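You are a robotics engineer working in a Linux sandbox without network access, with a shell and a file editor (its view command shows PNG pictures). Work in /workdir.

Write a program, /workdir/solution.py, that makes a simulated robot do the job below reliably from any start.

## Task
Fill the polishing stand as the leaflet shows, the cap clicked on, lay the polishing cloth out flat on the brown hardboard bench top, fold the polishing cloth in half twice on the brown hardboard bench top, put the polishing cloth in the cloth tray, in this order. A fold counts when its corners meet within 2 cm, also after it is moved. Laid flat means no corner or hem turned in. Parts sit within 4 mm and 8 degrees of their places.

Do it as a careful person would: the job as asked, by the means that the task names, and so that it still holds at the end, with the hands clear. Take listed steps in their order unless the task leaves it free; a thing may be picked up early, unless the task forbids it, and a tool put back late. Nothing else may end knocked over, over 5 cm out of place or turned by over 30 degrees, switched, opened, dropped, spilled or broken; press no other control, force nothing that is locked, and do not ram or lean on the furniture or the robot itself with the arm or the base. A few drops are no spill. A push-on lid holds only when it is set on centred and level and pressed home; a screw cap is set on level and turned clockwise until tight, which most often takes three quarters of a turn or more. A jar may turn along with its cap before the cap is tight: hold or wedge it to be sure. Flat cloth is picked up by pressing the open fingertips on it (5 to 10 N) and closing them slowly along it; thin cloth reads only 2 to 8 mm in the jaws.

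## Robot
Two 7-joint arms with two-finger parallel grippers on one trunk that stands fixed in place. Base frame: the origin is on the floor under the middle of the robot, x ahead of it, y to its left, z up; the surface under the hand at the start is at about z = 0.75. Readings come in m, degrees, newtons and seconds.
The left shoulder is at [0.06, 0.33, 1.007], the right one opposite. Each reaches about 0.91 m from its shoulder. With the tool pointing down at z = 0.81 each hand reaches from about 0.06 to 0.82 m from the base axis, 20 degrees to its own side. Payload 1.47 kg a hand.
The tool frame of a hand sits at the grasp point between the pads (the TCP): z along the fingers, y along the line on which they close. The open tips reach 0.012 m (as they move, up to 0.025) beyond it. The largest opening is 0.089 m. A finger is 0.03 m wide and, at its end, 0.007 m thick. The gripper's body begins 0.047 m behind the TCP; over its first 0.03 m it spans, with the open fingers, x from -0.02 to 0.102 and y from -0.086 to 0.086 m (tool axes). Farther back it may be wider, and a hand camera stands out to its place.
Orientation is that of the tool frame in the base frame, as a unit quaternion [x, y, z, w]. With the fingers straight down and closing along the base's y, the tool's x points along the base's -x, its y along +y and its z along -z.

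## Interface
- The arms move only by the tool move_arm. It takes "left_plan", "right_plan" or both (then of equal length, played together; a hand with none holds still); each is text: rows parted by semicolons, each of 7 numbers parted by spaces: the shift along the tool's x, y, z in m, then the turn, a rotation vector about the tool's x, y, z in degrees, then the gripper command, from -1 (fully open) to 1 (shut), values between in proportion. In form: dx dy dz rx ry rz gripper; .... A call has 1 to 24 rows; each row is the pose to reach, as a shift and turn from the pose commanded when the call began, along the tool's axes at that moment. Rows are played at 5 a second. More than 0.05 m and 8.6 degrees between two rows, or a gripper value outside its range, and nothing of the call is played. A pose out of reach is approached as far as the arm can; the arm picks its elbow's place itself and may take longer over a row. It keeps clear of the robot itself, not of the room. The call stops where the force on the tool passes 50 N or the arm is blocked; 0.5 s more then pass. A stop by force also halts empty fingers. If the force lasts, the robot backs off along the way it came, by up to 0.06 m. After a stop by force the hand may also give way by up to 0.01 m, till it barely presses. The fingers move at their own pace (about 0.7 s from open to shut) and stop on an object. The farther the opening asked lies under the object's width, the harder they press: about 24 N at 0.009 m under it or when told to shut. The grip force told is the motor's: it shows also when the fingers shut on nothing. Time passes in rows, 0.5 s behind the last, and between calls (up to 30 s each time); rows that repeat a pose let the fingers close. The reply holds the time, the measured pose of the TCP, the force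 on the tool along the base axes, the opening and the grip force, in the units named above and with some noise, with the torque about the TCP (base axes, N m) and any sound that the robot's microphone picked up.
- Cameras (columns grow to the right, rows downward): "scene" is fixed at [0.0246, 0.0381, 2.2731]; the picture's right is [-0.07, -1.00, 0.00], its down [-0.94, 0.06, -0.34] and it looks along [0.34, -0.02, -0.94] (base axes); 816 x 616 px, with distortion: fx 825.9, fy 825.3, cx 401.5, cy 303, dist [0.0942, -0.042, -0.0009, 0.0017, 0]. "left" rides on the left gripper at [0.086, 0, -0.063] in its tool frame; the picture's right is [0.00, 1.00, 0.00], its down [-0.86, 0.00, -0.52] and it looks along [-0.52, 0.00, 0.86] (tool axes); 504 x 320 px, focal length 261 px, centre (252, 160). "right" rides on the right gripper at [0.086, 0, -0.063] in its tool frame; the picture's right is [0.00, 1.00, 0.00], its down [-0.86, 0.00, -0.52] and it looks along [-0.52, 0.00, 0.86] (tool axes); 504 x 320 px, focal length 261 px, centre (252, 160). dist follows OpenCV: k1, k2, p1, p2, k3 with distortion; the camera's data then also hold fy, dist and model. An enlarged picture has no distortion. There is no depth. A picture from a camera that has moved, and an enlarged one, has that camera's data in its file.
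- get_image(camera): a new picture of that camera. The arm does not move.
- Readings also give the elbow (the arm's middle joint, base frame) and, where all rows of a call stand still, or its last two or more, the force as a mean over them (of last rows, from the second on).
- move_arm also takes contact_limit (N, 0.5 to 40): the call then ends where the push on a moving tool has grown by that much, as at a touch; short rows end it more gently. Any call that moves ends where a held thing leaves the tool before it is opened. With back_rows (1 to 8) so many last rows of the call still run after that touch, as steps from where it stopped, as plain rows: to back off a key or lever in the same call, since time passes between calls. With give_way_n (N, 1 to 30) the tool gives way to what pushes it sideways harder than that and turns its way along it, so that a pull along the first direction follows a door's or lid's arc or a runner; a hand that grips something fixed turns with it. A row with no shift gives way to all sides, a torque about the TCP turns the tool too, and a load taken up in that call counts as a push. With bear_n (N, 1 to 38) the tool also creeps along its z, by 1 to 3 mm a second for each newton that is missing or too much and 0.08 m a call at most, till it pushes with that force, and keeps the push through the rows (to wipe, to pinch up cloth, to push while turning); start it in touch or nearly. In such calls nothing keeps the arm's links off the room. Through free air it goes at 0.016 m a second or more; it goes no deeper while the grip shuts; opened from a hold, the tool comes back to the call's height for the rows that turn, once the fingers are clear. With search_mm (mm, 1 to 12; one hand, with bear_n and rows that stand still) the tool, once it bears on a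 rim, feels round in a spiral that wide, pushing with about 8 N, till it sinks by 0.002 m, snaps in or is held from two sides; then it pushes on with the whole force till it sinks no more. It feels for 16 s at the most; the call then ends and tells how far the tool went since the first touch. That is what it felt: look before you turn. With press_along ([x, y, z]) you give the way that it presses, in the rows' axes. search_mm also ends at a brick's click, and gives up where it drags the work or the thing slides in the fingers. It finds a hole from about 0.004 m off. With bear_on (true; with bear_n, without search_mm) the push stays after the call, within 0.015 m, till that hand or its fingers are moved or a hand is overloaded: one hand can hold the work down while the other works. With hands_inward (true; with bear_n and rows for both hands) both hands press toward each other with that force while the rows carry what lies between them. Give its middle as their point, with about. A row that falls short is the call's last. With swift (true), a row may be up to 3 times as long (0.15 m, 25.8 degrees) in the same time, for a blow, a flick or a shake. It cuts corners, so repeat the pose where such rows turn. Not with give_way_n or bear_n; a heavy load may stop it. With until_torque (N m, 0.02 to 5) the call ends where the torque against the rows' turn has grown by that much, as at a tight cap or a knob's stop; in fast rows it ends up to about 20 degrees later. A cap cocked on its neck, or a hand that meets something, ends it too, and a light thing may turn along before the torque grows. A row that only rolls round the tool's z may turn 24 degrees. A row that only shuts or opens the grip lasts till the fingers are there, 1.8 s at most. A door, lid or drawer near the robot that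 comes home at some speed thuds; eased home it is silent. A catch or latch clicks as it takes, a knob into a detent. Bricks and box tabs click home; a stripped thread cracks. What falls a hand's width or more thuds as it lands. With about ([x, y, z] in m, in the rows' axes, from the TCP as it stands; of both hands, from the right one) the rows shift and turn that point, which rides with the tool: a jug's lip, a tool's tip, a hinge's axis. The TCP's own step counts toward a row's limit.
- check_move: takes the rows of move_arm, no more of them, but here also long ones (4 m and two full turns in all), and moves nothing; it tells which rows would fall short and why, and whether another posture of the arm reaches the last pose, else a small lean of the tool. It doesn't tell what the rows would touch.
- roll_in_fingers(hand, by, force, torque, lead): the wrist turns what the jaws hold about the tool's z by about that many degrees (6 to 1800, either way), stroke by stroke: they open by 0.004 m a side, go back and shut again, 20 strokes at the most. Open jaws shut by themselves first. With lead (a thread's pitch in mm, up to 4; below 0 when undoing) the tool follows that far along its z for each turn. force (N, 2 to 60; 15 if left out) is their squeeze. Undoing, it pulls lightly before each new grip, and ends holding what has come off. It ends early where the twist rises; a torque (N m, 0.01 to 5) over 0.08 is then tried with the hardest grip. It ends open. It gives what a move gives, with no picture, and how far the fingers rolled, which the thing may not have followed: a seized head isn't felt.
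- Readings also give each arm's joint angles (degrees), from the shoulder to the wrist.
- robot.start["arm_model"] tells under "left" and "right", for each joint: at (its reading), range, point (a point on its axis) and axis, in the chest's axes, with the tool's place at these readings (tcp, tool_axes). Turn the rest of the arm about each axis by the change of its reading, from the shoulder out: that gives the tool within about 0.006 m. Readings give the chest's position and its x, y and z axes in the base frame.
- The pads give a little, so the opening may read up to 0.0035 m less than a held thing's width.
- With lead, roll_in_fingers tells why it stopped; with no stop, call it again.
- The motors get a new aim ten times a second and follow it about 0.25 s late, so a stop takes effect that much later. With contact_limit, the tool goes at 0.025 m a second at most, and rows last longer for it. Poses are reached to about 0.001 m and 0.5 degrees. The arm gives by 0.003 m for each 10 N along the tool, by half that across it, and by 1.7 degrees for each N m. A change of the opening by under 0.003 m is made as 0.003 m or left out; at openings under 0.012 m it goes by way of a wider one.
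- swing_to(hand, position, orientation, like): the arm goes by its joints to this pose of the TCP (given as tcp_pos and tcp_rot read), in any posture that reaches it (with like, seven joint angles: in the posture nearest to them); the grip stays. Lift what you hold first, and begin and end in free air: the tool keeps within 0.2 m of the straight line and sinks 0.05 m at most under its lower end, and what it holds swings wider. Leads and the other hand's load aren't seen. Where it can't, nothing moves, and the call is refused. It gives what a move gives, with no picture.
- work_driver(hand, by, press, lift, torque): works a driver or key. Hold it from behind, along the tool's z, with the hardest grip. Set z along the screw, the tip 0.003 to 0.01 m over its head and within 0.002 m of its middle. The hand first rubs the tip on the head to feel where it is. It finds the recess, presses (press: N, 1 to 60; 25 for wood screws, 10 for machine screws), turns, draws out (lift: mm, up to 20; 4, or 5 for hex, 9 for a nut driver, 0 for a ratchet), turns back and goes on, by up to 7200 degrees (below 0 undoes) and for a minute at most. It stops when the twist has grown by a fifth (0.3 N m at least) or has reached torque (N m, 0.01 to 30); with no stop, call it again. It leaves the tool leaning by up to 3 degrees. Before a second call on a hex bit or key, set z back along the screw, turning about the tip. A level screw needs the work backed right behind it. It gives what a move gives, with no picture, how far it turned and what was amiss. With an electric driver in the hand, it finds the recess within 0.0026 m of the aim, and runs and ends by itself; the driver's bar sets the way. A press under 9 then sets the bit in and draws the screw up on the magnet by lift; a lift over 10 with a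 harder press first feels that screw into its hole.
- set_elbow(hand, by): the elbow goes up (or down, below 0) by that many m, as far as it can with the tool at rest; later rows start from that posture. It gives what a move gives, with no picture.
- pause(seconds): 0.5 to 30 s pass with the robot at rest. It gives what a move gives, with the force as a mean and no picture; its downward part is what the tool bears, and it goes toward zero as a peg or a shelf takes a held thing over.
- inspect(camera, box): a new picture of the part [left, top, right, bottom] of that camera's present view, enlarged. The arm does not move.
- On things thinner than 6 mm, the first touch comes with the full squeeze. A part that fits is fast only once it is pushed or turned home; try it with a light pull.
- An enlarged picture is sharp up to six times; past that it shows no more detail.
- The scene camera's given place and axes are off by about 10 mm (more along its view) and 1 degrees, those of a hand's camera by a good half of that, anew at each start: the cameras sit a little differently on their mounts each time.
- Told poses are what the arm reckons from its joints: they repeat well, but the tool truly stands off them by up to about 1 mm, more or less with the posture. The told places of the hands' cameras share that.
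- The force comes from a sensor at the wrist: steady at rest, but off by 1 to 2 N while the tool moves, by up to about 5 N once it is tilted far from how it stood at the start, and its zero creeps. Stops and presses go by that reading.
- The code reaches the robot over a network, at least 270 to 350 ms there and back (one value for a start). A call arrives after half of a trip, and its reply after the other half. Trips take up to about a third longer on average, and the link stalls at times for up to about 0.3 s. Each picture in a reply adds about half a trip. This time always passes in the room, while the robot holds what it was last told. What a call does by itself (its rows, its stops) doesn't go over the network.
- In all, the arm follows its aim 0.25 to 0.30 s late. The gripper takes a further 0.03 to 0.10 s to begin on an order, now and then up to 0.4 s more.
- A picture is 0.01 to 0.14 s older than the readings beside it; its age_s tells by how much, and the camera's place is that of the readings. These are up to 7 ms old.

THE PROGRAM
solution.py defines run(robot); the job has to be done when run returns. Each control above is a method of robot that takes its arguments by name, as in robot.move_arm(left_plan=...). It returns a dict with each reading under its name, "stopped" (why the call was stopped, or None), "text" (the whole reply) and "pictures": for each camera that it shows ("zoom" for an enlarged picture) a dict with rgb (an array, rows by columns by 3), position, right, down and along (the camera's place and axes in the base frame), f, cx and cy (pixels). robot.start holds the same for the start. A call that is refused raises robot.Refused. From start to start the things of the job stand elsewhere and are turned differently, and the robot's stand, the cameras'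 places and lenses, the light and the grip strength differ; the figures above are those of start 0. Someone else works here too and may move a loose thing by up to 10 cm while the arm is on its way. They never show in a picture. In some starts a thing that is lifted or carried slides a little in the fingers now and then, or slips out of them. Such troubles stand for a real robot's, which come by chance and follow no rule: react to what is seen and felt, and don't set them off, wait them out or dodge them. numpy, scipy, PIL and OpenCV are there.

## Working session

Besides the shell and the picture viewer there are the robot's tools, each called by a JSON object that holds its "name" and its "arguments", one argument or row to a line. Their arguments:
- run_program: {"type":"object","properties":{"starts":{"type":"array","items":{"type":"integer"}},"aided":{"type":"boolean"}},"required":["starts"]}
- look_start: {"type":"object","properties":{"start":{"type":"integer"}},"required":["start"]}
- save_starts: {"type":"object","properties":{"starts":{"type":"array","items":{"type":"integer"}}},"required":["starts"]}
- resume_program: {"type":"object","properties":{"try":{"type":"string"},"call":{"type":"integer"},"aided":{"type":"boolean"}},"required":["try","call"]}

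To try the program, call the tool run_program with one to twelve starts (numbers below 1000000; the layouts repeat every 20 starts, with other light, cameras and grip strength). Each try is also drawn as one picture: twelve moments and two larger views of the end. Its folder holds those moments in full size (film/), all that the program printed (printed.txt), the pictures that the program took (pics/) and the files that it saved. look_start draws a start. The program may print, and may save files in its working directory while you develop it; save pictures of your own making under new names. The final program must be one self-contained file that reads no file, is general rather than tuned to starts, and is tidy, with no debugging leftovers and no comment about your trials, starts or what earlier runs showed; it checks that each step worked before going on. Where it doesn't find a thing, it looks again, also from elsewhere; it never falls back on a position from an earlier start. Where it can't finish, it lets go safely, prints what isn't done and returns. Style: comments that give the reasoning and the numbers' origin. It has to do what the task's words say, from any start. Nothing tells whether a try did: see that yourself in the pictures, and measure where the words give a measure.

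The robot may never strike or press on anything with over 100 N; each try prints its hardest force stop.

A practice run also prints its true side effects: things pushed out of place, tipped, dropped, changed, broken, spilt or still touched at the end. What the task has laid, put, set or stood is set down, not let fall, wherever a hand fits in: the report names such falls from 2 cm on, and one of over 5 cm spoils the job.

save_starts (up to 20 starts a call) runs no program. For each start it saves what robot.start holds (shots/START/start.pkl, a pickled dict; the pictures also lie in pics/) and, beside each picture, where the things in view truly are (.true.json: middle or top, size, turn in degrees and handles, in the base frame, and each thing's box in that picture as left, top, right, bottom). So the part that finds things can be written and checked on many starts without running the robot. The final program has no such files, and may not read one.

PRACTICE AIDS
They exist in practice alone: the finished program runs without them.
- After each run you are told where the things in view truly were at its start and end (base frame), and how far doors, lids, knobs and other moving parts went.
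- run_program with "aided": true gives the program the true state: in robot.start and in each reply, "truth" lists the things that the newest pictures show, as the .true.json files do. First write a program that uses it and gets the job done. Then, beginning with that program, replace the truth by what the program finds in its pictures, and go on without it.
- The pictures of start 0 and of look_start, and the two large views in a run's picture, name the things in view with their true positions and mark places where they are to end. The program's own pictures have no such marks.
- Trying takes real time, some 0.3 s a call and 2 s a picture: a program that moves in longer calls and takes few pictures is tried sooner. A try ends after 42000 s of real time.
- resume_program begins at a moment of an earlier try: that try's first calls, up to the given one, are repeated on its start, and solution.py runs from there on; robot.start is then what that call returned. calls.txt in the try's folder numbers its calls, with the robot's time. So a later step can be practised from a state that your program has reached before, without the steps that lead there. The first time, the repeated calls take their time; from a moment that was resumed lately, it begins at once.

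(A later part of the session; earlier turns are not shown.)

```bash
cd /workdir && cat src/00*.py src/10_motion.py
```

```text
import copy
import itertools
import math
import re
from functools import cached_property

import cv2
import numpy as np
from scipy import ndimage, optimize, spatial
from scipy.spatial.transform import Rotation

# ----------------------------------------------------------------------------
# Motion
# ----------------------------------------------------------------------------

OPEN = 0.089            # largest opening of a gripper, m
ROW_STEP = 0.048        # just under the 0.05 m that a row may travel
ROW_TURN = 8.3          # just under the 8.6 degrees that a row may turn
MAX_ROWS = 24
CAMERA_LEAN = 31.1      # a hand camera looks this many degrees off the fingers
STRAIGHT = 40           # with the elbow bent by fewer degrees the arm is as good as straight
SHORT = "an arm fell short"
X, Y = np.eye(2)
UP = np.array([0.0, 0.0, 1.0])


class Trouble(Exception):
    """A step did not work; the message says which."""


def tip_reach(opening):
    """How far the fingertips stand beyond the TCP.

    The fingers ride on 0.055 m links, which gives the 0.012 m (open) to
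    0.025 m that the robot's description states.
    """
    return math.sqrt(0.055 ** 2 - (opening / 2 - 0.009) ** 2) - 0.030


def finger_boxes(opening):
    """The fingers as boxes (low, high) in the tool frame, measured from a side view.

    A finger is 0.007 m thick over its last 0.011 m and 0.012 m up to 0.04 m
    from its tip; above that its links flare outward.
    """
    tip, half, boxes = tip_reach(opening), opening / 2, []
    for low, high, inner, outer in ((0.0, 0.011, 0.0, 0.007), (0.011, 0.040, 0.0, 0.012),
                                    (0.040, 0.047, -0.004, 0.021), (0.047, 0.054, -0.008, 0.033),
                                    (0.054, 0.075, -0.008, 0.048)):
        for side in (-1, 1):
            y = sorted((side * (half + inner), side * (half + outer)))
            boxes.append(([-0.016, y[0], tip - high], [0.016, y[1], tip - low]))
    return boxes


def hand_boxes(opening):
    """Fingers with their links, palm, camera and wrist as boxes, from the description and side views."""
    links = min(opening / 2 + 0.048, 0.086)
    return finger_boxes(opening) + [([-0.022, -links, -0.11], [0.022, links, -0.05]),
                                    ([-0.02, -0.05, -0.077], [0.05, 0.05, -0.047]),
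                                    ([0.05, -0.045, -0.115], [0.105, 0.045, -0.047]),
                                    ([-0.05, -0.055, -0.25], [0.055, 0.055, -0.077])]


def clearance(boxes, p, R, points):
    """The least distance from boxes that ride with the tool to points in the room."""
    local = (points - p) @ R
    local = local[np.abs(local[:, :2]).max(axis=1) < 0.14]
    if not len(local):
        return 0.03
    return min(np.linalg.norm(np.maximum(np.maximum(low - local, local - high), 0), axis=1).min()
               for low, high in boxes)


def lowest(boxes, p, R):
    """The height of the lowest corner of boxes that ride with the tool."""
    return p[2] + min(np.minimum(R[2] * low, R[2] * high).sum() for low, high in boxes)


def box_corners(low, high):
    return np.array(list(itertools.product(*zip(low, high))), float)


def wrap(angle, period=360.0):
    """The equivalent of an angle in degrees that lies nearest to zero."""
    return (angle + period / 2) % period - period / 2


def heading(v):
    return math.degrees(math.atan2(v[1], v[0]))


def direction(angle):
    return np.array([math.cos(math.radians(angle)), math.sin(math.radians(angle))])


def left_of(v):
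    return np.array([-v[1], v[0]])


def spun(v, angle):
    return v[0] * direction(angle) + v[1] * direction(angle + 90)


def at(xy, z):
    return np.array([xy[0], xy[1], z], float)


def unit(v):
    return np.asarray(v, float) / max(np.linalg.norm(v), 1e-12)


def turn(axis, degrees):
    return Rotation.from_rotvec(unit(axis) * math.radians(degrees)).as_matrix()


def tool(yaw, pitch=0.0, roll=0.0):
    """Tool axes with the fingers down and the camera on the side `yaw`.

    A positive pitch swings the fingertips toward the camera's side, so that
    the camera looks straight down at CAMERA_LEAN; roll swings them along y.
    """
    c, s = direction(yaw)
    down = np.array([[c, s, 0.0], [s, -c, 0.0], [0.0, 0.0, -1.0]])
    return down @ turn([0, 1, 0], pitch) @ turn([1, 0, 0], roll)


def frame(p, R=None):
    T = np.eye(4)
    T[:3, 3] = p
    if R is not None:
        T[:3, :3] = R
    return T


def split(T):
    return T[:3, 3], T[:3, :3]


def moved(T, points):
    return np.asarray(points, float) @ T[:3, :3].T + T[:3, 3]


def rotvec(matrix):
    return np.degrees(Rotation.from_matrix(matrix).as_rotvec())


class Arm:
    """What is known of one arm: its last readings and its kinematics."""

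    def __init__(self, name, model, chest):
        self.name = name
        self.model = model
        self.chest = chest
        self.shoulder = (chest + model["point"][0])[:2]
        self.limits = np.array(model["range"])
        self.grip = OPEN                   # the opening last asked for
        self.mount = np.zeros(6)           # correction of the camera's told pose
        self.bench = None                  # the bench's colour in this camera

    def read(self, reply):
        key = self.name + "_"
        if key + "tcp_pos" not in reply:
            return
        self.p = np.array(reply[key + "tcp_pos"], float)
        self.R = Rotation.from_quat(reply[key + "tcp_rot"]).as_matrix()
        self.force = np.array(reply[key + "wrist_force"], float)
        self.width = float(reply[key + "width"])
        self.joints = np.array(reply[key + "joint angles"], float)

    @property
    def pose(self):
        return frame(self.p, self.R)

    @property
    def tip(self):
        return self.p + tip_reach(self.width) * self.R[:, 2]

    def azimuth(self, xy):
        return heading(np.asarray(xy)[:2] - self.shoulder)

    def twist(self, p, R):
        """How far the camera's side is turned from the outward direction; the last joint ends near 180."""
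        return wrap(heading(R[:, 0]) - self.azimuth(p))

    def reaches(self, p, R):
        return abs(self.twist(p, R)) < 150 and self.posture(p, R) is not None

    def drawn_in(self, p, R):
        """A place on the way, drawn toward the shoulder if need be: high up the arm reaches less far."""
        out = at(p[:2] - self.shoulder, 0)
        while np.linalg.norm(out) > 0.5 and not self.bends(at(self.shoulder, p[2]) + out, R):
            out -= 0.01 * unit(out)
        return at(self.shoulder, p[2]) + out if np.linalg.norm(out) > 0.5 else p

    def bends(self, p, R):
        """Whether a pose is reached with some bend left in the elbow."""
        q = self.posture(p, R)
        return q is not None and q[3] > STRAIGHT

    def leaning(self, tip, R, opening=0.0, most=60):
        """The pose that brings the fingertips to `tip`, leaning from R no more than reach calls for."""
        axis = at(direction(self.azimuth(tip) - 90), 0)
        sense = 1 if np.linalg.norm(tip[:2] - self.shoulder) > 0.4 else -1
        for lean in range(0, most + 1, 3):
            axes = turn(axis, sense * lean) @ R
            p = tip - tip_reach(opening) * axes[:, 2]
            if self.bends(p, axes):
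                break
        return p, axes

    def spheres(self, p, R, opening):
        """Middles and radii of spheres that cover the arm and hand at a pose; None if it is out of reach."""
        q = self.posture(p, R)
        if q is None:
            return None
        _, _, points, axes = self.forward(q)
        shoulder, elbow, wrist = points[1], points[3], points[4]
        forearm = wrist + axes[4] * ((elbow - wrist) @ axes[4])
        hand = moved(frame(p, R), [[0, 0, -0.25], [0, 0, -0.07], [0.05, 0, -0.09], [0.086, 0, -0.07],
                                   [0, opening / 2 + 0.02, -0.045], [0, -opening / 2 - 0.02, -0.045],
                                   [0, opening / 2, 0], [0, -opening / 2, 0]])
        links = ((shoulder, elbow, 0.07), (forearm, wrist, 0.055), (wrist, hand[0], 0.055), (hand[0], hand[1], 0.047),
                 (hand[2], hand[3], 0.033), (hand[4], hand[5], 0.028), (hand[6], hand[7], 0.019))
        return np.concatenate([np.c_[np.linspace(a, b, 8), np.full(8, radius)] for a, b, radius in links])

    def passes(self, p, R, points):
        """Whether a pose is in reach with the arm's links clear of some points."""
        if not self.reaches(p, R):
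            return False
        links = self.spheres(p, R, OPEN)[:24]
        return (spatial.distance.cdist(links[:, :3], points[::7]) - links[:, 3:]).min(initial=1.0) > 0.015

    def route(self, p, R, spacing=0.09, least=1):
        """Poses on the way to a goal that neither wind up the wrist nor graze the shoulder."""
        twists = self.twist(self.p, self.R), self.twist(p, R)
        leans = [turn(UP, -heading(axes[:, 0])) @ axes for axes in (self.R, R)]
        lean = Rotation.from_matrix(leans[0].T @ leans[1]).as_rotvec()
        # Six degrees of turn count like 0.01 m of way.
        turning = abs(twists[1] - twists[0]) + np.degrees(np.linalg.norm(lean))
        count = max(least, math.ceil(max(np.linalg.norm(p - self.p), turning / 600) / spacing))
        nearest = min(0.24, *(np.linalg.norm(end[:2] - self.shoulder) for end in (self.p, p)))
        poses = []
        for s in np.arange(1, count + 1) / count:
            place = self.p + s * (p - self.p)
            out = place[:2] - self.shoulder
            place[:2] = self.shoulder + unit(out) * max(np.linalg.norm(out), nearest)
            yaw = self.azimuth(place) + twists[0] + s * (twists[1] - twists[0])
            poses.append((place, turn(UP, yaw) @ leans[0] @ Rotation.from_rotvec(s * lean).as_matrix()))
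        return poses

    def forward(self, joints):
        """Tool place and axes, and each joint's point and axis, at these angles."""
        R, t, points, axes = np.eye(3), np.zeros(3), [], []
        for q, q0, point, axis in zip(joints, self.model["at"], self.model["point"], self.model["axis"]):
            points.append(R @ point + t + self.chest)
            axes.append(R @ unit(axis))
            step = turn(axis, q - q0)
            t = t + R @ (point - step @ point)
            R = R @ step
        return (R @ self.model["tcp"] + t + self.chest, R @ np.array(self.model["tool_axes"]).T,
                np.array(points), np.array(axes))

    def posture(self, p, R):
        """Joint angles for a pose with the elbow above the arm's plane, or None."""
        sense = np.sign(self.model["axis"][0][2])
        azimuth = self.azimuth(p)
        q = np.array([sense * azimuth, 5.0, 0.0, 100.0, 0.0, 75.0,
                      sense * wrap(azimuth - heading(R[:, 0] + 1e-3 * R[:, 2]))])
        free = [0, 1, 3, 4, 5, 6]
        for _ in range(60):
            place, axes_now, points, axes = self.forward(q)
            error = np.r_[p - place, 0.3 * np.radians(rotvec(R @ axes_now.T))]
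            if np.linalg.norm(error) < 1e-3:
                inside = np.all((q > self.limits[:, 0] + 3) & (q < self.limits[:, 1] - 3))
                return q if inside else None
            J = np.vstack([np.cross(axes, place - points).T, 0.3 * axes.T])[:, free]
            step = np.degrees(np.linalg.solve(J.T @ J + 1e-4 * np.eye(6), J.T @ error))
            q[free] += step / max(1.0, np.abs(step).max() / 20)
        return None


class Rig:
    """The robot, with moves given as poses in the base frame."""

    def __init__(self, robot):
        self.robot = robot
        start = robot.start
        chest = np.array(start["chest position"], float)
        self.left = Arm("left", start["arm_model"]["left"], chest)
        self.right = Arm("right", start["arm_model"]["right"], chest)
        self.arms = (self.left, self.right)
        self.snapped = False               # whether something has been heard to snap home
        self.note(start)

    def note(self, reply):
        self.reply = reply
        self.snapped |= "snap" in str(reply.get("heard"))
        for arm in self.arms:
            arm.read(reply)
        return reply

    def other(self, arm):
        return self.right if arm is self.left else self.left

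    def play(self, plans, **options):
        """Play {arm: [(place, axes, opening), ...]} row by row.

        Returns why it stopped, if it did, and the number of rows behind it.
        """
        count = len(next(iter(plans.values())))
        for first in range(0, count, MAX_ROWS):
            texts, done = {}, min(first + MAX_ROWS, count)
            for arm, rows in plans.items():
                texts[arm.name + "_plan"] = "; ".join(
                    " ".join("%.5f" % x for x in (*arm.R.T @ (p - arm.p), *rotvec(arm.R.T @ R), 1 - 2 * opening / OPEN))
                    for p, R, opening in rows[first:done])
            try:
                stop = self.note(self.robot.move_arm(**texts, **options))["stopped"]
            except self.robot.Refused:
                return SHORT, first
            # A hand that bears on something finds its own height.
            astray = max(np.linalg.norm((rows[done - 1][0] - arm.p)[:2 if "bear_n" in options else 3])
                         for arm, rows in plans.items())
            if not stop and astray > 0.012:
                log("   SHORT %.3f" % astray, [l for l in self.reply["text"].split("\n") if "row" in l])  #D
                stop = SHORT
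            row = re.search(r"row (\d+)", self.reply["text"]) if stop else None
            done = min(first + int(row.group(1)), done) if row else done
            for arm, rows in plans.items():
                arm.grip = rows[done - 1][2]
            if stop:
                return stop, done
        return None, count

    def rows(self, paths, step):
        """Cut {arm: [(place, axes, opening), ...]} into rows, the arms in step; None keeps what went before."""
        last = {arm: (arm.p, arm.R, arm.grip) for arm in paths}
        plans = {arm: [] for arm in paths}
        for k in range(max(len(path) for path in paths.values())):
            goal, rows = {}, 1
            for arm, path in paths.items():
                point = path[k] if k < len(path) else (None, None, None)
                goal[arm] = [old if new is None else new for old, new in zip(last[arm], point)]
                rows = max(rows, math.ceil(np.linalg.norm(goal[arm][0] - last[arm][0]) / min(step, ROW_STEP) - 1e-6),
                           math.ceil(np.linalg.norm(rotvec(last[arm][1].T @ goal[arm][1])) / (ROW_TURN - 1)))
            for arm in paths:
                (p0, R0, w0), (p1, R1, w1) = last[arm], goal[arm]
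                swing = Rotation.from_matrix(R0.T @ R1).as_rotvec()
                for s in np.arange(1, rows + 1) / rows:
                    plans[arm].append((p0 + s * (p1 - p0), R0 @ Rotation.from_rotvec(s * swing).as_matrix(),
                                       w0 + s * (w1 - w0)))
                last[arm] = goal[arm]
        return plans

    def follow(self, paths, step=0.04, onward=False, **options):
        """Move along paths; returns why that ended early, if it did.

        `step` is the length of a row, so five times it is the speed. An arm that
        has fallen behind is sent on from where it is. Cloth that settles in the
        fingers stops the robot as if it had lost its load; `onward` goes on after that too.
        """
        for _ in range(5):
            plans = self.rows(paths, step)
            stop, done = self.play(plans, **options)
            if not (stop == SHORT or onward and "left the tool" in (stop or "")):
                break
            paths = {arm: rows[min(done, len(rows) - 1):] for arm, rows in plans.items()}
        return stop

    def stay(self, arms, rows, **options):
        return self.follow({arm: [(None, None, None)] * rows for arm in arms}, **options)

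    def go(self, arm, p=None, R=None, width=None, step=0.04, **options):
        return self.follow({arm: [(p, R, width)]}, step, **options)

    def travel(self, goals, height=0.0, step=0.04):
        """Rise to `height` if lower, cross over and come down to {arm: (place, axes, opening)}.

        Returns what went amiss, if anything.
        """
        count = max(len(arm.route(p, R)) for arm, (p, R, _) in goals.items())
        paths = {}
        for arm, (p, R, width) in goals.items():
            top = max(height, min(arm.p[2], p[2]))
            paths[arm] = [(arm.drawn_in(at(place, max(place[2], top)), axes), axes, width if k else None)
                          for k, (place, axes) in enumerate([(arm.p, arm.R)] + arm.route(p, R, least=count))]
            paths[arm].append((p, None, None))
        stop = self.follow(paths, step)
        # Where an arm lags or has been loaded, a second, short move takes up the rest.
        if not stop and any(np.linalg.norm(arm.p - goal[0]) > 0.002 for arm, goal in goals.items()):
            stop = self.follow({arm: [goal] for arm, goal in goals.items()}, step)
        return stop

    def set_grip(self, arm, width, rows=1, **options):
        widths = np.linspace(arm.grip, width, rows + 1)[1:]
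        return self.follow({arm: [(None, None, w) for w in widths]}, **options)

    def swing(self, arm, p, R):
        """Go by the joints into the plain elbow-up posture; False if the robot refuses."""
        like = arm.posture(p, R)
        if like is None:
            return False
        try:
            self.note(self.robot.swing_to(hand=arm.name, position=[float(x) for x in p],
                                          orientation=[float(x) for x in Rotation.from_matrix(R).as_quat()],
                                          like=[float(x) for x in like]))
        except self.robot.Refused:
            return False
        return True

    def unwind(self, arm):
        """Rows let the elbow wander; once it is far round, swing back to the plain posture up high."""
        if abs(arm.joints[2]) > 75 or abs(arm.joints[4]) > 120:
            xy = arm.shoulder + [0.36, 0.0]
            self.travel({arm: (at(xy, 1.08), arm.R, None)}, 1.08)
            self.swing(arm, at(xy, 1.09), tool(0))

    def park(self, arm):
        """Hold a hand high up before its shoulder, out of the other's way."""
        p = at(arm.shoulder * [1, 1.35] + [0.32, 0.0], 1.08)
        if self.travel({arm: (p, tool(0), OPEN)}, p[2], ROW_STEP):
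            self.swing(arm, p, tool(0))

    def views_from(self, arm, poses, height):
        views = []
        for p, R in poses:
            self.travel({arm: (p, R, OPEN)}, height, ROW_STEP)
            views.append(self.look(arm))
        return views

    def pause(self, seconds=0.5):
        self.note(self.robot.pause(seconds=seconds))

    def look(self, arm):
        picture = self.robot.get_image(camera=arm.name)["pictures"][arm.name]
        view = View(picture, arm.mount, arm.width, arm.bench)
        if arm.bench is None:
            arm.bench = view.bench
        return viewcat: 'src/00*.py': No such file or directory
```

```bash
cd /workdir && cat src/20_camera.py src/30_shapes.py
```

```text
# ----------------------------------------------------------------------------
# Pictures
# ----------------------------------------------------------------------------


# The hand camera in the tool frame, from the robot's description: its place,
# and its right, down and along axes as columns.
CAMERA_PLACE = np.array([0.0865, 0.0, -0.0633])
CAMERA_AXES = np.array([[0.0, -0.856, -0.517], [1.0, 0.0, 0.0], [0.0, -0.517, 0.856]])


class View:
    """A hand camera's picture.

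    `mount` corrects the camera's told pose: a shift in m and a rotation
    vector in radians, both along the camera's own axes. `bench` is the
    bench's colour as this camera showed it before, if known.
    """

    def __init__(self, picture, mount=np.zeros(6), opening=OPEN, bench=None):
        self.rgb = np.ascontiguousarray(picture["rgb"], np.uint8)
        self.f, self.centre = float(picture["f"]), np.array([picture["cx"], picture["cy"]], float)
        self.told_place = np.array(picture["position"], float)
        axes = np.array([picture["right"], picture["down"], picture["along"]], float).T
        self.told_axes = Rotation.from_matrix(axes).as_matrix()
        R = Rotation.from_matrix(self.told_axes @ CAMERA_AXES.T).as_matrix()
        self.tool = frame(self.told_place - R @ CAMERA_PLACE, R)
        self.opening, self.masks = opening, {}
        self.bench = bench_colour(self.rgb, bench)
        self.correct(mount)

    @cached_property
    def tone(self):
        """Log ratios of red and of blue to green, and log green, each less the bench's.

        Measured against the bench they hardly change with exposure or colour cast.
        """
        rgb = cv2.GaussianBlur(self.rgb.astype(np.float32), (0, 0), 0.7)
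        r, g, b = cv2.split(np.log((rgb + 6) / (self.bench + 6)))
        return np.dstack([r - g, b - g, g])

    def mask(self, colour):
        if colour not in self.masks:
            self.masks[colour] = self.classify(colour)
        return self.masks[colour]

    def classify(self, colour):
        """1.0 where the picture has this colour; the bounds lie between the things' measured tones."""
        r, b, g = cv2.split(self.tone)
        yellowness = -(r + b)
        # In full sun red and green clip, and yellow shows only as a lack of blue.
        lit = self.rgb[..., :2].min(axis=2).astype(np.float32)
        pale = (lit > 240) * np.clip((lit - self.rgb[..., 2] - 12) / 30, 0, 1)
        rules = {
            "bench": lambda: (np.hypot(r - 0.03, b + 0.02) < 0.14) & (yellowness < 0.1) & (g > -0.9) & (g < 0.3),
            "brown": lambda: (r > 0.11 - 0.1 * np.minimum(g, 0)) & (b > -0.11 - 0.85 * r),
            "white": lambda: (r < -0.12) & (b > 0.02) & (b < 0.36) & (yellowness < 0.2) & (g > -0.3),
            "green": lambda: (r < -0.52) & (b < 0.08),
            "blue": lambda: (r < -0.5) & (b > 0.22) & (yellowness > 0.03),
            "navy": lambda: (b > 0.33) & (yellowness < 0.03),
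            "yellow": lambda: np.maximum((yellowness > 0.33) & (r > np.interp(g, [-0.3, 0], [-0.3, -0.42])), pale),
            "wood": lambda: (yellowness > 0.1) & (yellowness < 0.36) & (b < 0.07),
            "grey": lambda: (r < -0.15) & (b > 0.12) & (np.abs(yellowness) < 0.15) & (g < 0.25),
        }
        return rules[colour]().astype(np.float32)

    @cached_property
    def clear(self):
        """1.0 where the hand's own fingers do not hide the scene."""
        clear = np.ones(self.rgb.shape[:2], np.float32)
        for low, high in finger_boxes(self.opening):
            self.fill(clear, moved(self.tool, box_corners(low, high)), 0.0)
        return cv2.erode(clear, np.ones((5, 5), np.uint8))

    def without(self, things):
        """A copy in which all that these things cover counts as unseen."""
        view = copy.copy(self)
        view.clear = self.clear.copy()
        for thing in things:
            if np.all((moved(thing.T, thing.shape.points) - self.place) @ self.axes[:, 2] > 0.01):
                view.clear *= 1 - cv2.dilate(thing.shape.silhouette(self, thing.T), np.ones((3, 3), np.uint8))
        return view

    def besides(self, colour):
        """A copy in which all of a colour counts as unseen."""
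        view = copy.copy(self)
        view.clear = self.clear * (1 - cv2.dilate(self.mask(colour), np.ones((3, 3), np.uint8)))
        return view

    def fill(self, image, points, value):
        """Paint the convex outline of points in space."""
        pixels = np.clip(self.project(points), -5000, 5000)
        cv2.fillConvexPoly(image, cv2.convexHull(np.round(pixels * 8).astype(np.int32)), value, shift=3)
        return image

    def correct(self, mount):
        self.place = self.told_place + self.told_axes @ mount[:3]
        self.axes = self.told_axes @ Rotation.from_rotvec(mount[3:6]).as_matrix()

    def project(self, points):
        """Pixel indices of points; the told centre counts from the first pixel's corner."""
        local = (np.asarray(points, float) - self.place) @ self.axes
        return self.f * local[..., :2] / np.maximum(local[..., 2:], 1e-4) + self.centre - 0.5

    def rays(self, pixels):
        flat = (np.asarray(pixels, float) + 0.5 - self.centre) / self.f
        return np.concatenate([flat, np.ones_like(flat[..., :1])], -1) @ self.axes.T

    def on_plane(self, pixels, z):
        rays = self.rays(pixels)
        return self.place + rays * ((z - self.place[2]) / np.minimum(rays[..., 2:], -1e-3))

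    def sees(self, points, margin=2):
        """Which points are in the picture and not behind a finger."""
        uv = self.project(points)
        rows, columns = self.rgb.shape[:2]
        inside = ((uv[..., 0] >= margin) & (uv[..., 0] <= columns - 1 - margin)
                  & (uv[..., 1] >= margin) & (uv[..., 1] <= rows - 1 - margin))
        u, v = np.moveaxis(np.where(inside[..., None], uv, 0).round().astype(int), -1, 0)
        return inside & (self.clear[v, u] > 0)

    def sample(self, image, points):
        """Values of `image` where a 2-D array of points appears."""
        uv = self.project(points).astype(np.float32)
        return cv2.remap(image, uv[..., 0], uv[..., 1], cv2.INTER_LINEAR, borderMode=cv2.BORDER_CONSTANT)


class Chart:
    """A raster on a level plane: rows run along the base's x, columns along y."""

    def __init__(self, low, high, cell):
        self.low, self.cell = np.array(low, float), cell
        self.shape = tuple(np.ceil((np.array(high) - self.low) / cell).astype(int) + 1)

    def points(self, z):
        i, j = np.indices(self.shape)
        return np.stack([self.low[0] + i * self.cell, self.low[1] + j * self.cell, np.full(self.shape, z)], -1)

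    def place(self, pixels):
        """Base x, y of OpenCV's (column, row) pairs."""
        return self.low + np.asarray(pixels, float)[..., ::-1] * self.cell

    def pixel(self, xy):
        return ((np.asarray(xy, float)[..., :2] - self.low) / self.cell)[..., ::-1]

    def lookup(self, image, xy):
        index = self.pixel(xy)[..., ::-1]
        return ndimage.map_coordinates(image, np.moveaxis(index, -1, 0), order=1, mode="nearest")


def camera_pose(place, yaw, pitch=CAMERA_LEAN):
    """The tool pose that puts the hand's camera at `place`."""
    R = tool(yaw, pitch)
    return np.asarray(place, float) - R @ CAMERA_PLACE, R


def aimed_pose(target, yaw, pitch, distance):
    """The tool pose from which the hand's camera looks straight at `target`."""
    return camera_pose(target - distance * tool(yaw, pitch) @ CAMERA_AXES[:, 2], yaw, pitch)


def bench_colour(image, known=None):
    """The bench's colour in a picture: the commonest reddish brown, or the one like `known`."""
    rgb = image[::4, ::4].reshape(-1, 3).astype(np.float32) + 1
    red, blue = np.log(rgb[:, 0] / rgb[:, 1]), np.log(rgb[:, 2] / rgb[:, 1])
    brown = (red > 0.15) & (red < 0.6) & (blue > -0.5) & (blue < 0.0) & (rgb[:, 1] > 45)
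    if known is not None:
        # The wood and the cloth are yellower than the bench at any exposure.
        brown &= np.abs(red + blue - math.log(known[0] * known[2] / known[1] ** 2)) < 0.07
    if brown.sum() < 100:
        return np.array([175.0, 125.0, 100.0], np.float32) if known is None else known
    for _ in range(3):
        near = np.hypot(red - np.median(red[brown]), blue - np.median(blue[brown])) < 0.12
        brown = brown & near if (brown & near).any() else brown
    return np.median(rgb[brown], axis=0)


def bench_grain(view, chart, z):
    """The bench's mottling laid out on the chart, and where it is to be trusted."""
    tone = view.tone
    plain = cv2.erode(view.mask("bench"), np.ones((5, 5), np.uint8))
    points = chart.points(z)
    weight = (view.sample(plain, points) > 0.99).astype(np.float32)
    grey = view.sample(np.ascontiguousarray(tone[..., 2] + 0.3 * (tone[..., 0] + tone[..., 1])), points)

    def smooth(sigma):
        return (cv2.GaussianBlur(grey * weight, (0, 0), sigma)
                / np.maximum(cv2.GaussianBlur(weight, (0, 0), sigma), 1e-3))

    # Shadows move with the arm. Their edges are far stronger than the grain.
    grain = smooth(1.0) - smooth(4.0)
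    strong = np.abs(grain) > 5 * np.median(np.abs(grain[weight > 0])) + 0.01 if weight.any() else weight > 0
    weight *= 1 - cv2.dilate(strong.astype(np.uint8), np.ones((7, 7), np.uint8))
    return grain * weight, weight


def grain_matches(views, z, reach):
    """Pixels of pairs of views that show the same spot of the bench."""
    middle = np.mean([v.on_plane(v.centre, z)[:2] for v in views], axis=0)
    chart = Chart(middle - 0.3, middle + 0.3, 0.0015)
    grains = [bench_grain(v, chart, z) for v in views]
    half, matches = 18, []
    grid = range(half + reach, min(chart.shape) - half - reach, 26)
    for a in range(len(views)):
        for b in range(a + 1, len(views)):
            spots = []
            for i in grid:
                for j in grid:
                    patch = np.s_[i - half:i + half + 1, j - half:j + half + 1]
                    if min(grains[a][1][patch].mean(), grains[b][1][patch].mean()) < 0.8:
                        continue
                    around = grains[b][0][i - half - reach:i + half + reach + 1, j - half - reach:j + half + reach + 1]
                    score = cv2.matchTemplate(around, grains[a][0][patch], cv2.TM_CCOEFF_NORMED)
                    _, best, _, (x, y) = cv2.minMaxLoc(score)
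                    if best > 0.5 and 0 < x < 2 * reach and 0 < y < 2 * reach:
                        spots.append([[j, i], [j + x - reach + peak_shift(*score[y, x - 1:x + 2]),
                                               i + y - reach + peak_shift(*score[y - 1:y + 2, x])]])
            if spots:
                xy = chart.place(spots)
                points = np.dstack([xy, np.full(xy.shape[:2], z)])
                matches.append((a, b, views[a].project(points[:, 0]), views[b].project(points[:, 1])))
    return matches


def peak_shift(before, best, after):
    """Where a parabola through three samples peaks, from the middle one."""
    return 0.5 * (before - after) / min(before - 2 * best + after, -1e-9)


def fit_mount(views, z, doubt=0.01):
    """The camera's error of mounting and the bench's height, from views turned every way.

    With the right figures, all views put a spot of the bench at one place.
    Returns them with the number of matches that agree within a millimetre.
    `doubt` is by how much the given height may be off.
    """
    x, agreed = np.zeros(7), 0
    # The shift and the turn are what the robot's description allows for.
    expected = np.r_[[0.005] * 3, [0.01] * 3, doubt]

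    def misfit(x, matches):
        for v in views:
            v.correct(x)
        return np.concatenate([(views[a].on_plane(p, z + x[6]) - views[b].on_plane(q, z + x[6]))[:, :2]
                               for a, b, p, q in matches])

    for reach, scale in ((14, 0.002), (4, 0.0006)):
        matches = grain_matches(views, z + x[6], reach)
        if not matches:
            break
        x = optimize.least_squares(lambda x: np.r_[misfit(x, matches).ravel() / scale, x / expected],
                                   x, loss="cauchy", x_scale=expected).x
        agreed = int((np.linalg.norm(misfit(x, matches), axis=1) < 0.001).sum())
    return x[:6], z + x[6], agreed


def polyline(corners, spacing, closed=True):
    """Points along straight edges, clear of the corners, and their directions."""
    corners = np.asarray(corners, float)
    points, tangents = [], []
    for a, b in zip(corners, np.roll(corners, -1, axis=0) if closed else corners[1:]):
        count = max(1, round(np.linalg.norm(b - a) / spacing))
        points.append(a + np.outer((np.arange(count) + 0.5) / count, b - a))
        tangents.append(np.tile(unit(b - a), (count, 1)))
    return np.concatenate(points), np.concatenate(tangents)


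def circle(xy, radius, z, count=24):
    angle = np.arange(count) * 2 * np.pi / count
    return np.c_[xy[0] + radius * np.cos(angle), xy[1] + radius * np.sin(angle), np.full(count, z)]


def rectangle(xy, half_x, half_y, z):
    return np.array([[xy[0] + a * half_x, xy[1] + b * half_y, z] for a, b in ((-1, -1), (1, -1), (1, 1), (-1, 1))])


def join(edges):
    return tuple(np.concatenate(column) for column in zip(*edges))


def find_edges(view, points, tangents, reach):
    """The strongest step of colour within `reach` m across each point of a model's edge.

    Returns where it lies, the direction across it, and its strength.
    """
    pixels = view.project(points)
    along = view.project(points + 1e-4 * tangents) - pixels
    across = along[:, ::-1] * [1, -1] / np.maximum(np.linalg.norm(along, axis=1, keepdims=True), 1e-9)
    span = max(2.0, reach * view.f / np.median((points - view.place) @ view.axes[:, 2]))
    steps = np.arange(-math.ceil(2 * span) - 3, math.ceil(2 * span) + 4) / 2
    uv = (pixels[:, None] + steps[None, :, None] * across[:, None]).astype(np.float32)
    image = cv2.GaussianBlur(view.rgb.astype(np.float32), (0, 0), 0.7)
    profile = cv2.remap(image, uv[..., 0], uv[..., 1], cv2.INTER_LINEAR, borderMode=cv2.BORDER_REPLICATE)
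    slope, steps = np.linalg.norm(profile[:, 4:] - profile[:, :-4], axis=2), steps[2:-2]
    peak = (slope[:, 1:-1] >= slope[:, :-2]) & (slope[:, 1:-1] > slope[:, 2:])
    merit = peak * np.sqrt(slope[:, 1:-1]) * np.exp(-0.5 * (steps[1:-1] / span) ** 2)
    row, k = np.arange(len(points)), merit.argmax(axis=1) + 1
    before, best, after = slope[row, k - 1], slope[row, k], slope[row, k + 1]
    offset = steps[k] + 0.25 * (before - after) / np.minimum(before - 2 * best + after, -1e-6)
    strength = np.where(peak[row, k - 1], best, 0.0)
    return pixels + np.where(strength > 0, offset, 0.0)[:, None] * across, across, strength
# ----------------------------------------------------------------------------
# The rigid things, and how they are found
# ----------------------------------------------------------------------------


class Shape:
    """A thing's model about the middle of its foot.

    solids: convex point clouds whose outlines are looked for. marks: level
    outlines on top of it. symmetry: the turn in degrees that changes nothing.
    """

    def __init__(self, name, colour, solids, marks, symmetry):
        self.name, self.colour, self.solids, self.marks, self.symmetry = name, colour, solids, marks, symmetry
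        self.points = np.concatenate(solids)
        self.height = self.points[:, 2].max()
        self.width = 2 * self.points[:, 1].max()

    @cached_property
    def cloud(self):
        """Points about 4 mm apart on the thing's surface, to keep the hand clear of."""
        clouds = [self.points] + [mark - [0, 0, drop] for mark in self.marks
                                  for drop in np.arange(0, mark[0, 2], 0.008)]
        for solid in self.solids:
            steps = [np.linspace(low, high, math.ceil((high - low) / 0.004) + 1)
                     for low, high in zip(solid.min(axis=0), solid.max(axis=0))]
            grid = np.stack(np.meshgrid(*steps), -1).reshape(-1, 3)
            faces = spatial.ConvexHull(solid).equations
            depth = -(grid @ faces[:, :3].T + faces[:, 3]).max(axis=1)
            clouds.append(grid[(depth > -0.001) & (depth < 0.002)])
        return np.concatenate(clouds)

    def edges(self, view, T):
        """Points and directions, in the thing's own frame, of the edges that the view shows."""
        spacing = max(0.003, self.width / 40)
        hulls = [cv2.convexHull(view.project(moved(T, s)).astype(np.float32), returnPoints=False)[:, 0]
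                 for s in self.solids]
        outlines = [view.project(moved(T, s[hull])).astype(np.float32) for s, hull in zip(self.solids, hulls)]
        edges = []
        for k, (solid, hull) in enumerate(zip(self.solids, hulls)):
            points, tangents = polyline(solid[hull], spacing)
            keep = [all(cv2.pointPolygonTest(other, (float(u), float(v)), True) < -1
                        for j, other in enumerate(outlines) if j != k)
                    for u, v in view.project(moved(T, points))]
            edges.append((points[keep], tangents[keep]))
        eye = moved(np.linalg.inv(T), view.place)
        edges += [polyline(mark, spacing) for mark in self.marks if eye[2] > mark[0, 2] + 0.01]
        points, tangents = join(edges)
        seen = view.sees(moved(T, points))
        return points[seen], tangents[seen]

    def silhouette(self, view, T):
        image = np.zeros(view.rgb.shape[:2], np.float32)
        for solid in self.solids:
            view.fill(image, moved(T, solid), 1.0)
        return image


class Thing:
    """A shape and where it was last seen."""

    def __init__(self, shape, T):
        self.shape, self.T = shape, T

    @property
    def middle(self):
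        return moved(self.T, [0, 0, self.shape.height / 2])

    @property
    def cloud(self):
        return moved(self.T, self.shape.cloud)

    @property
    def tilt(self):
        return math.degrees(math.acos(np.clip(self.T[2, 2], -1, 1)))

    @property
    def upended(self):
        """The pose that has foot and top changed over."""
        return self.T @ frame([0, 0, self.shape.height], turn([1, 0, 0], 180))


def lathe(*profile, xy=(0.0, 0.0)):
    """A round solid from pairs of radius and height."""
    return np.concatenate([circle(xy, radius, z) for radius, z in profile])


def bar(colour):
    return Shape(colour + " bar", colour, [box_corners([-0.0123, -0.0123, 0.0], [0.0123, 0.0123, 0.06])],
                 [rectangle([0, 0], 0.0121, 0.0121, 0.06)], 90)


# Sizes in m, triangulated from calibrated hand camera pictures.
BARS = [bar(colour) for colour in ("brown", "white", "green", "blue")]     # the leaflet's order
WHEEL = Shape("felt wheel", "white", [lathe((0.0152, 0.0), (0.017, 0.002), (0.017, 0.018), (0.0152, 0.02))],
              [circle([0, 0], 0.004, 0.02, 12)], 0)
BOTTLE = Shape("bottle", "navy", [lathe((0.0195, 0.002), (0.0195, 0.063), (0.017, 0.070), (0.011, 0.077)),
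                                  lathe((0.0087, 0.078), (0.0087, 0.091))], [], 0)
CAP = Shape("cap", "yellow", [lathe((0.012, 0.0), (0.012, 0.017))], [], 0)

# The stand's own frame has the pockets behind (+x), the ring on the right (-y).
PLATE_TOP, BLOCK_TOP, RING_TOP, PEG_TOP = 0.008, 0.030, 0.032, 0.038
POCKETS = [(0.032, y) for y in (0.090, 0.048, 0.006, -0.036)]               # in the order of BARS
PEGS = [(-0.034, y) for y in (0.081, 0.027, -0.027, -0.081)]
RING = (0.030, -0.084)
STAND = Shape("stand", "wood",
              [box_corners([-0.0595, -0.1145, 0.002], [0.0595, 0.1145, 0.0075]),
               box_corners([0.011, -0.057, PLATE_TOP], [0.053, 0.111, BLOCK_TOP]),
               lathe((0.0245, PLATE_TOP), (0.0245, RING_TOP), xy=RING)],
              [rectangle([0.032, 0.027], 0.021, 0.084, BLOCK_TOP), circle(RING, 0.0245, RING_TOP)]
              + [rectangle(xy, 0.0145, 0.0145, BLOCK_TOP) for xy in POCKETS]
              + [circle(xy, 0.0026, PEG_TOP - 0.001, 12) for xy in PEGS], 360)
TRAY_FLOOR = 0.004
TRAY_HALF, TRAY_TOP = 0.115, 0.030
TRAY = Shape("tray", "grey", [np.concatenate([lathe((0.008, 0.002), (0.008, TRAY_TOP), xy=xy) for xy in
                                              rectangle([0, 0], TRAY_HALF - 0.008, TRAY_HALF - 0.008, 0)])], [], 90)


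def fit_pose(shape, T, views, slack, reaches=(0.004, 0.002, 0.001), axes=None):
    """Refine a thing's pose until its model's edges lie on the pictures'.

    `slack` tells how far it may shift (m) along and turn (radians) about each
    of `axes`, the base's by default. Returns the pose and the share of the
    model's edge that is found where it should be.
    """
    slack = np.asarray(slack, float)
    free = slack > 0
    axes = np.eye(3) if axes is None else axes
    pivot = moved(T, [0, 0, shape.height / 2])

    def pose(x):
        step = np.zeros(6)
        step[free] = x * slack[free]
        R = Rotation.from_rotvec(axes @ step[3:]).as_matrix()
        return frame(pivot + axes @ step[:3] - R @ pivot, R) @ T

    def misfit(x, found):
        now = pose(x)
        return np.concatenate([((view.project(moved(now, points)) - pixels) * across).sum(axis=1)
                               for view, points, pixels, across, _ in found])

    x = np.zeros(free.sum())
    for reach in reaches:
        found, now = [], pose(x)
        for view in views:
            points, tangents = shape.edges(view, now)
            if len(points) > 5:
                found.append((view, points, *find_edges(view, moved(now, points), tangents @ now[:3, :3].T, reach)))
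        if not found:
            return T, 0.0
        # Steps of colour under 12 grey levels are grain; from 36 on they count in full.
        weight = np.clip((np.concatenate([entry[4] for entry in found]) - 12) / 24, 0, 1)
        pixel = np.mean([view.f / np.linalg.norm(view.place - pivot) for view, *_ in found])
        scale = max(0.6, 0.4 * reach * pixel)
        for _ in range(4):
            error = misfit(x, found)
            J = np.array([(misfit(x + 1e-3 * e, found) - error) / 1e-3 for e in np.eye(len(x))]).T
            w = weight / (scale ** 2 + error ** 2)
            x = x - np.linalg.solve(J.T @ (J * w[:, None]) + np.eye(len(x)), J.T @ (w * error) + x)
    return pose(x), float(np.mean(weight * (np.abs(misfit(x, found)) < max(1.0, 0.0008 * pixel))))


ON_BENCH = (0.01, 0.01, 0, 0, 0, 0.3)       # slack of a thing that rests on a level top
ANYHOW = (0.01, 0.01, 0.01, 0.3, 0.3, 0.3)  # and of one that has fallen on other things


def colour_match(shape, T, views):
    """How much of the thing's outline has its colour, less how much of the strip round it has."""
    inside, around = [], []
    for view in views:
        body, mask = shape.silhouette(view, T), view.mask(shape.colour)
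        core = cv2.erode(body, np.ones((3, 3), np.uint8)) * view.clear > 0
        strip = (cv2.dilate(body, np.ones((11, 11), np.uint8)) - cv2.dilate(body, np.ones((5, 5), np.uint8)))
        if core.sum() > min(0.5 * body.sum(), 4000) > 10:
            inside.append(mask[core].mean())
            around.append(mask[strip > 0].mean())
    return float(np.mean(inside) - np.mean(around)) if inside else 0.0


def votes(views, colour, chart, z):
    """For each cell at height z, the share of the views that show the colour there."""
    points = chart.points(z)
    seen = sum(view.sample(view.clear, points) for view in views)
    return sum(view.sample(view.mask(colour) * view.clear, points) for view in views) / np.maximum(seen, 1.5)


def peaks(score, chart, least, apart, count):
    """The best places of a chart, at least `apart` from each other."""
    score, places = score.copy(), []
    while len(places) < count and score.max() > least:
        i, j = np.unravel_index(score.argmax(), score.shape)
        places.append(chart.place([j, i]))
        cv2.circle(score, (int(j), int(i)), round(apart / chart.cell), -1.0, -1)
    return places


def disc_mean(image, chart, outer, inner=0.0):
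    n = math.ceil(outer / chart.cell)
    radius = np.hypot(*np.mgrid[-n:n + 1, -n:n + 1]) * chart.cell
    kernel = ((radius <= outer) & (radius >= inner)).astype(np.float32)
    return cv2.filter2D(image, -1, kernel / kernel.sum())


def best_pose(shape, guesses, views, slack=ON_BENCH, reaches=(0.004, 0.002, 0.001), axes=None):
    """The best fit from several first guesses, rated by edges and colour alike."""
    fits = [fit_pose(shape, T, views, slack, reaches, axes) for T in guesses]
    T, edges = max(fits, key=lambda fit: fit[1])
    return T, math.sqrt(edges * max(colour_match(shape, T, views), 0.0))


def nearest_views(views, point, count=3):
    showing = [view for view in views if view.sees(np.asarray(point), 12)]
    return sorted(showing, key=lambda view: np.linalg.norm(view.place - point))[:count]


def find_standing(shape, views, chart, z, within, count):
    """Poses and ratings of upright parts: columns of the colour with none round their tops."""
    top = min(shape.height - 0.003, 0.06)
    levels = [votes(views, shape.colour, chart, z + h) for h in (0.35 * top, top)]
    radius = shape.width / 2
    score = (disc_mean(np.minimum(*levels), chart, 0.8 * radius)
             - disc_mean(levels[1], chart, 1.4 * radius + 0.008, 1.4 * radius + 0.002))
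    found = []
    for xy in peaks(score * within, chart, 0.15, shape.width, count):
        yaws = range(0, shape.symmetry, 22) if shape.symmetry else [0]
        found.append(best_pose(shape, [frame(at(xy, z), turn(UP, yaw)) for yaw in yaws],
                               nearest_views(views, at(xy, z + top))))
    return found


def fallen_poses(shape, middle, tilts):
    """First guesses for a part that lies or leans about a middle; only the bottle's ends differ."""
    return [frame(middle, turn(UP, yaw) @ turn([0, 1, 0], tilt)) @ frame([0, 0, -shape.height / 2])
            for tilt in tilts for yaw in range(0, 180 if tilt == 90 and shape is not BOTTLE else 360,
                                               20 if tilt == 90 else 60 if tilt else 360)]


def find_fallen(shape, views, chart, z, within, count):
    """Poses and ratings of parts that lie on the bench or on other things: lone spots of the colour."""
    heights = min(shape.width, shape.height) / 2 + np.arange(0.002, 0.04, 0.007)
    reach = math.hypot(shape.width, shape.height) / 2
    scores = [disc_mean(level, chart, 0.4 * shape.width) - disc_mean(level, chart, reach + 0.008, reach)
              for level in (votes(views, shape.colour, chart, z + height) for height in heights)]
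    found = []
    for xy in peaks(np.max(scores, axis=0) * within, chart, 0.3, reach, count):
        # A tall spot scores at several heights; its middle is at the middle one.
        column = np.array([chart.lookup(score, xy[None])[0] for score in scores])
        middle = at(xy, z + heights[column > 0.9 * column.max()].mean())
        found.append(best_pose(shape, fallen_poses(shape, middle, (90, 25)), nearest_views(views, middle, 4), ANYHOW))
    return found


def find_fixture(shape, views, chart, z, within):
    """Pose and rating of the stand or the tray: a rectangle of its colour on the bench."""
    colour = votes(views, shape.colour, chart, z + 0.015) * within
    half = shape.points[:, :2].max(axis=0)
    n = math.ceil((np.linalg.norm(half) + 0.02) / chart.cell)
    offsets = np.stack(np.mgrid[-n:n + 1, -n:n + 1], -1) * chart.cell
    options = []
    for yaw in range(0, min(shape.symmetry, 180), 5):
        beyond = (np.abs(offsets @ turn(UP, yaw)[:2, :2]) - half).max(axis=-1)
        inside, around = beyond < 0, (beyond > 0.004) & (beyond < 0.02)
        score = cv2.filter2D(colour, -1, (inside / inside.sum() - 0.5 * around / around.sum()).astype(np.float32),
                             borderType=cv2.BORDER_CONSTANT)
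        options.append((score.max(), yaw, peaks(score, chart, -1.0, 0.1, 1)[0]))
    _, yaw, xy = max(options, key=lambda option: option[0])
    guesses = [frame(at(xy, z), turn(UP, yaw + flip)) for flip in ((0, 180) if shape.symmetry > 180 else (0,))]
    return best_pose(shape, guesses, nearest_views(views, at(xy, z), 4), reaches=(0.01, 0.005, 0.002, 0.001))
```

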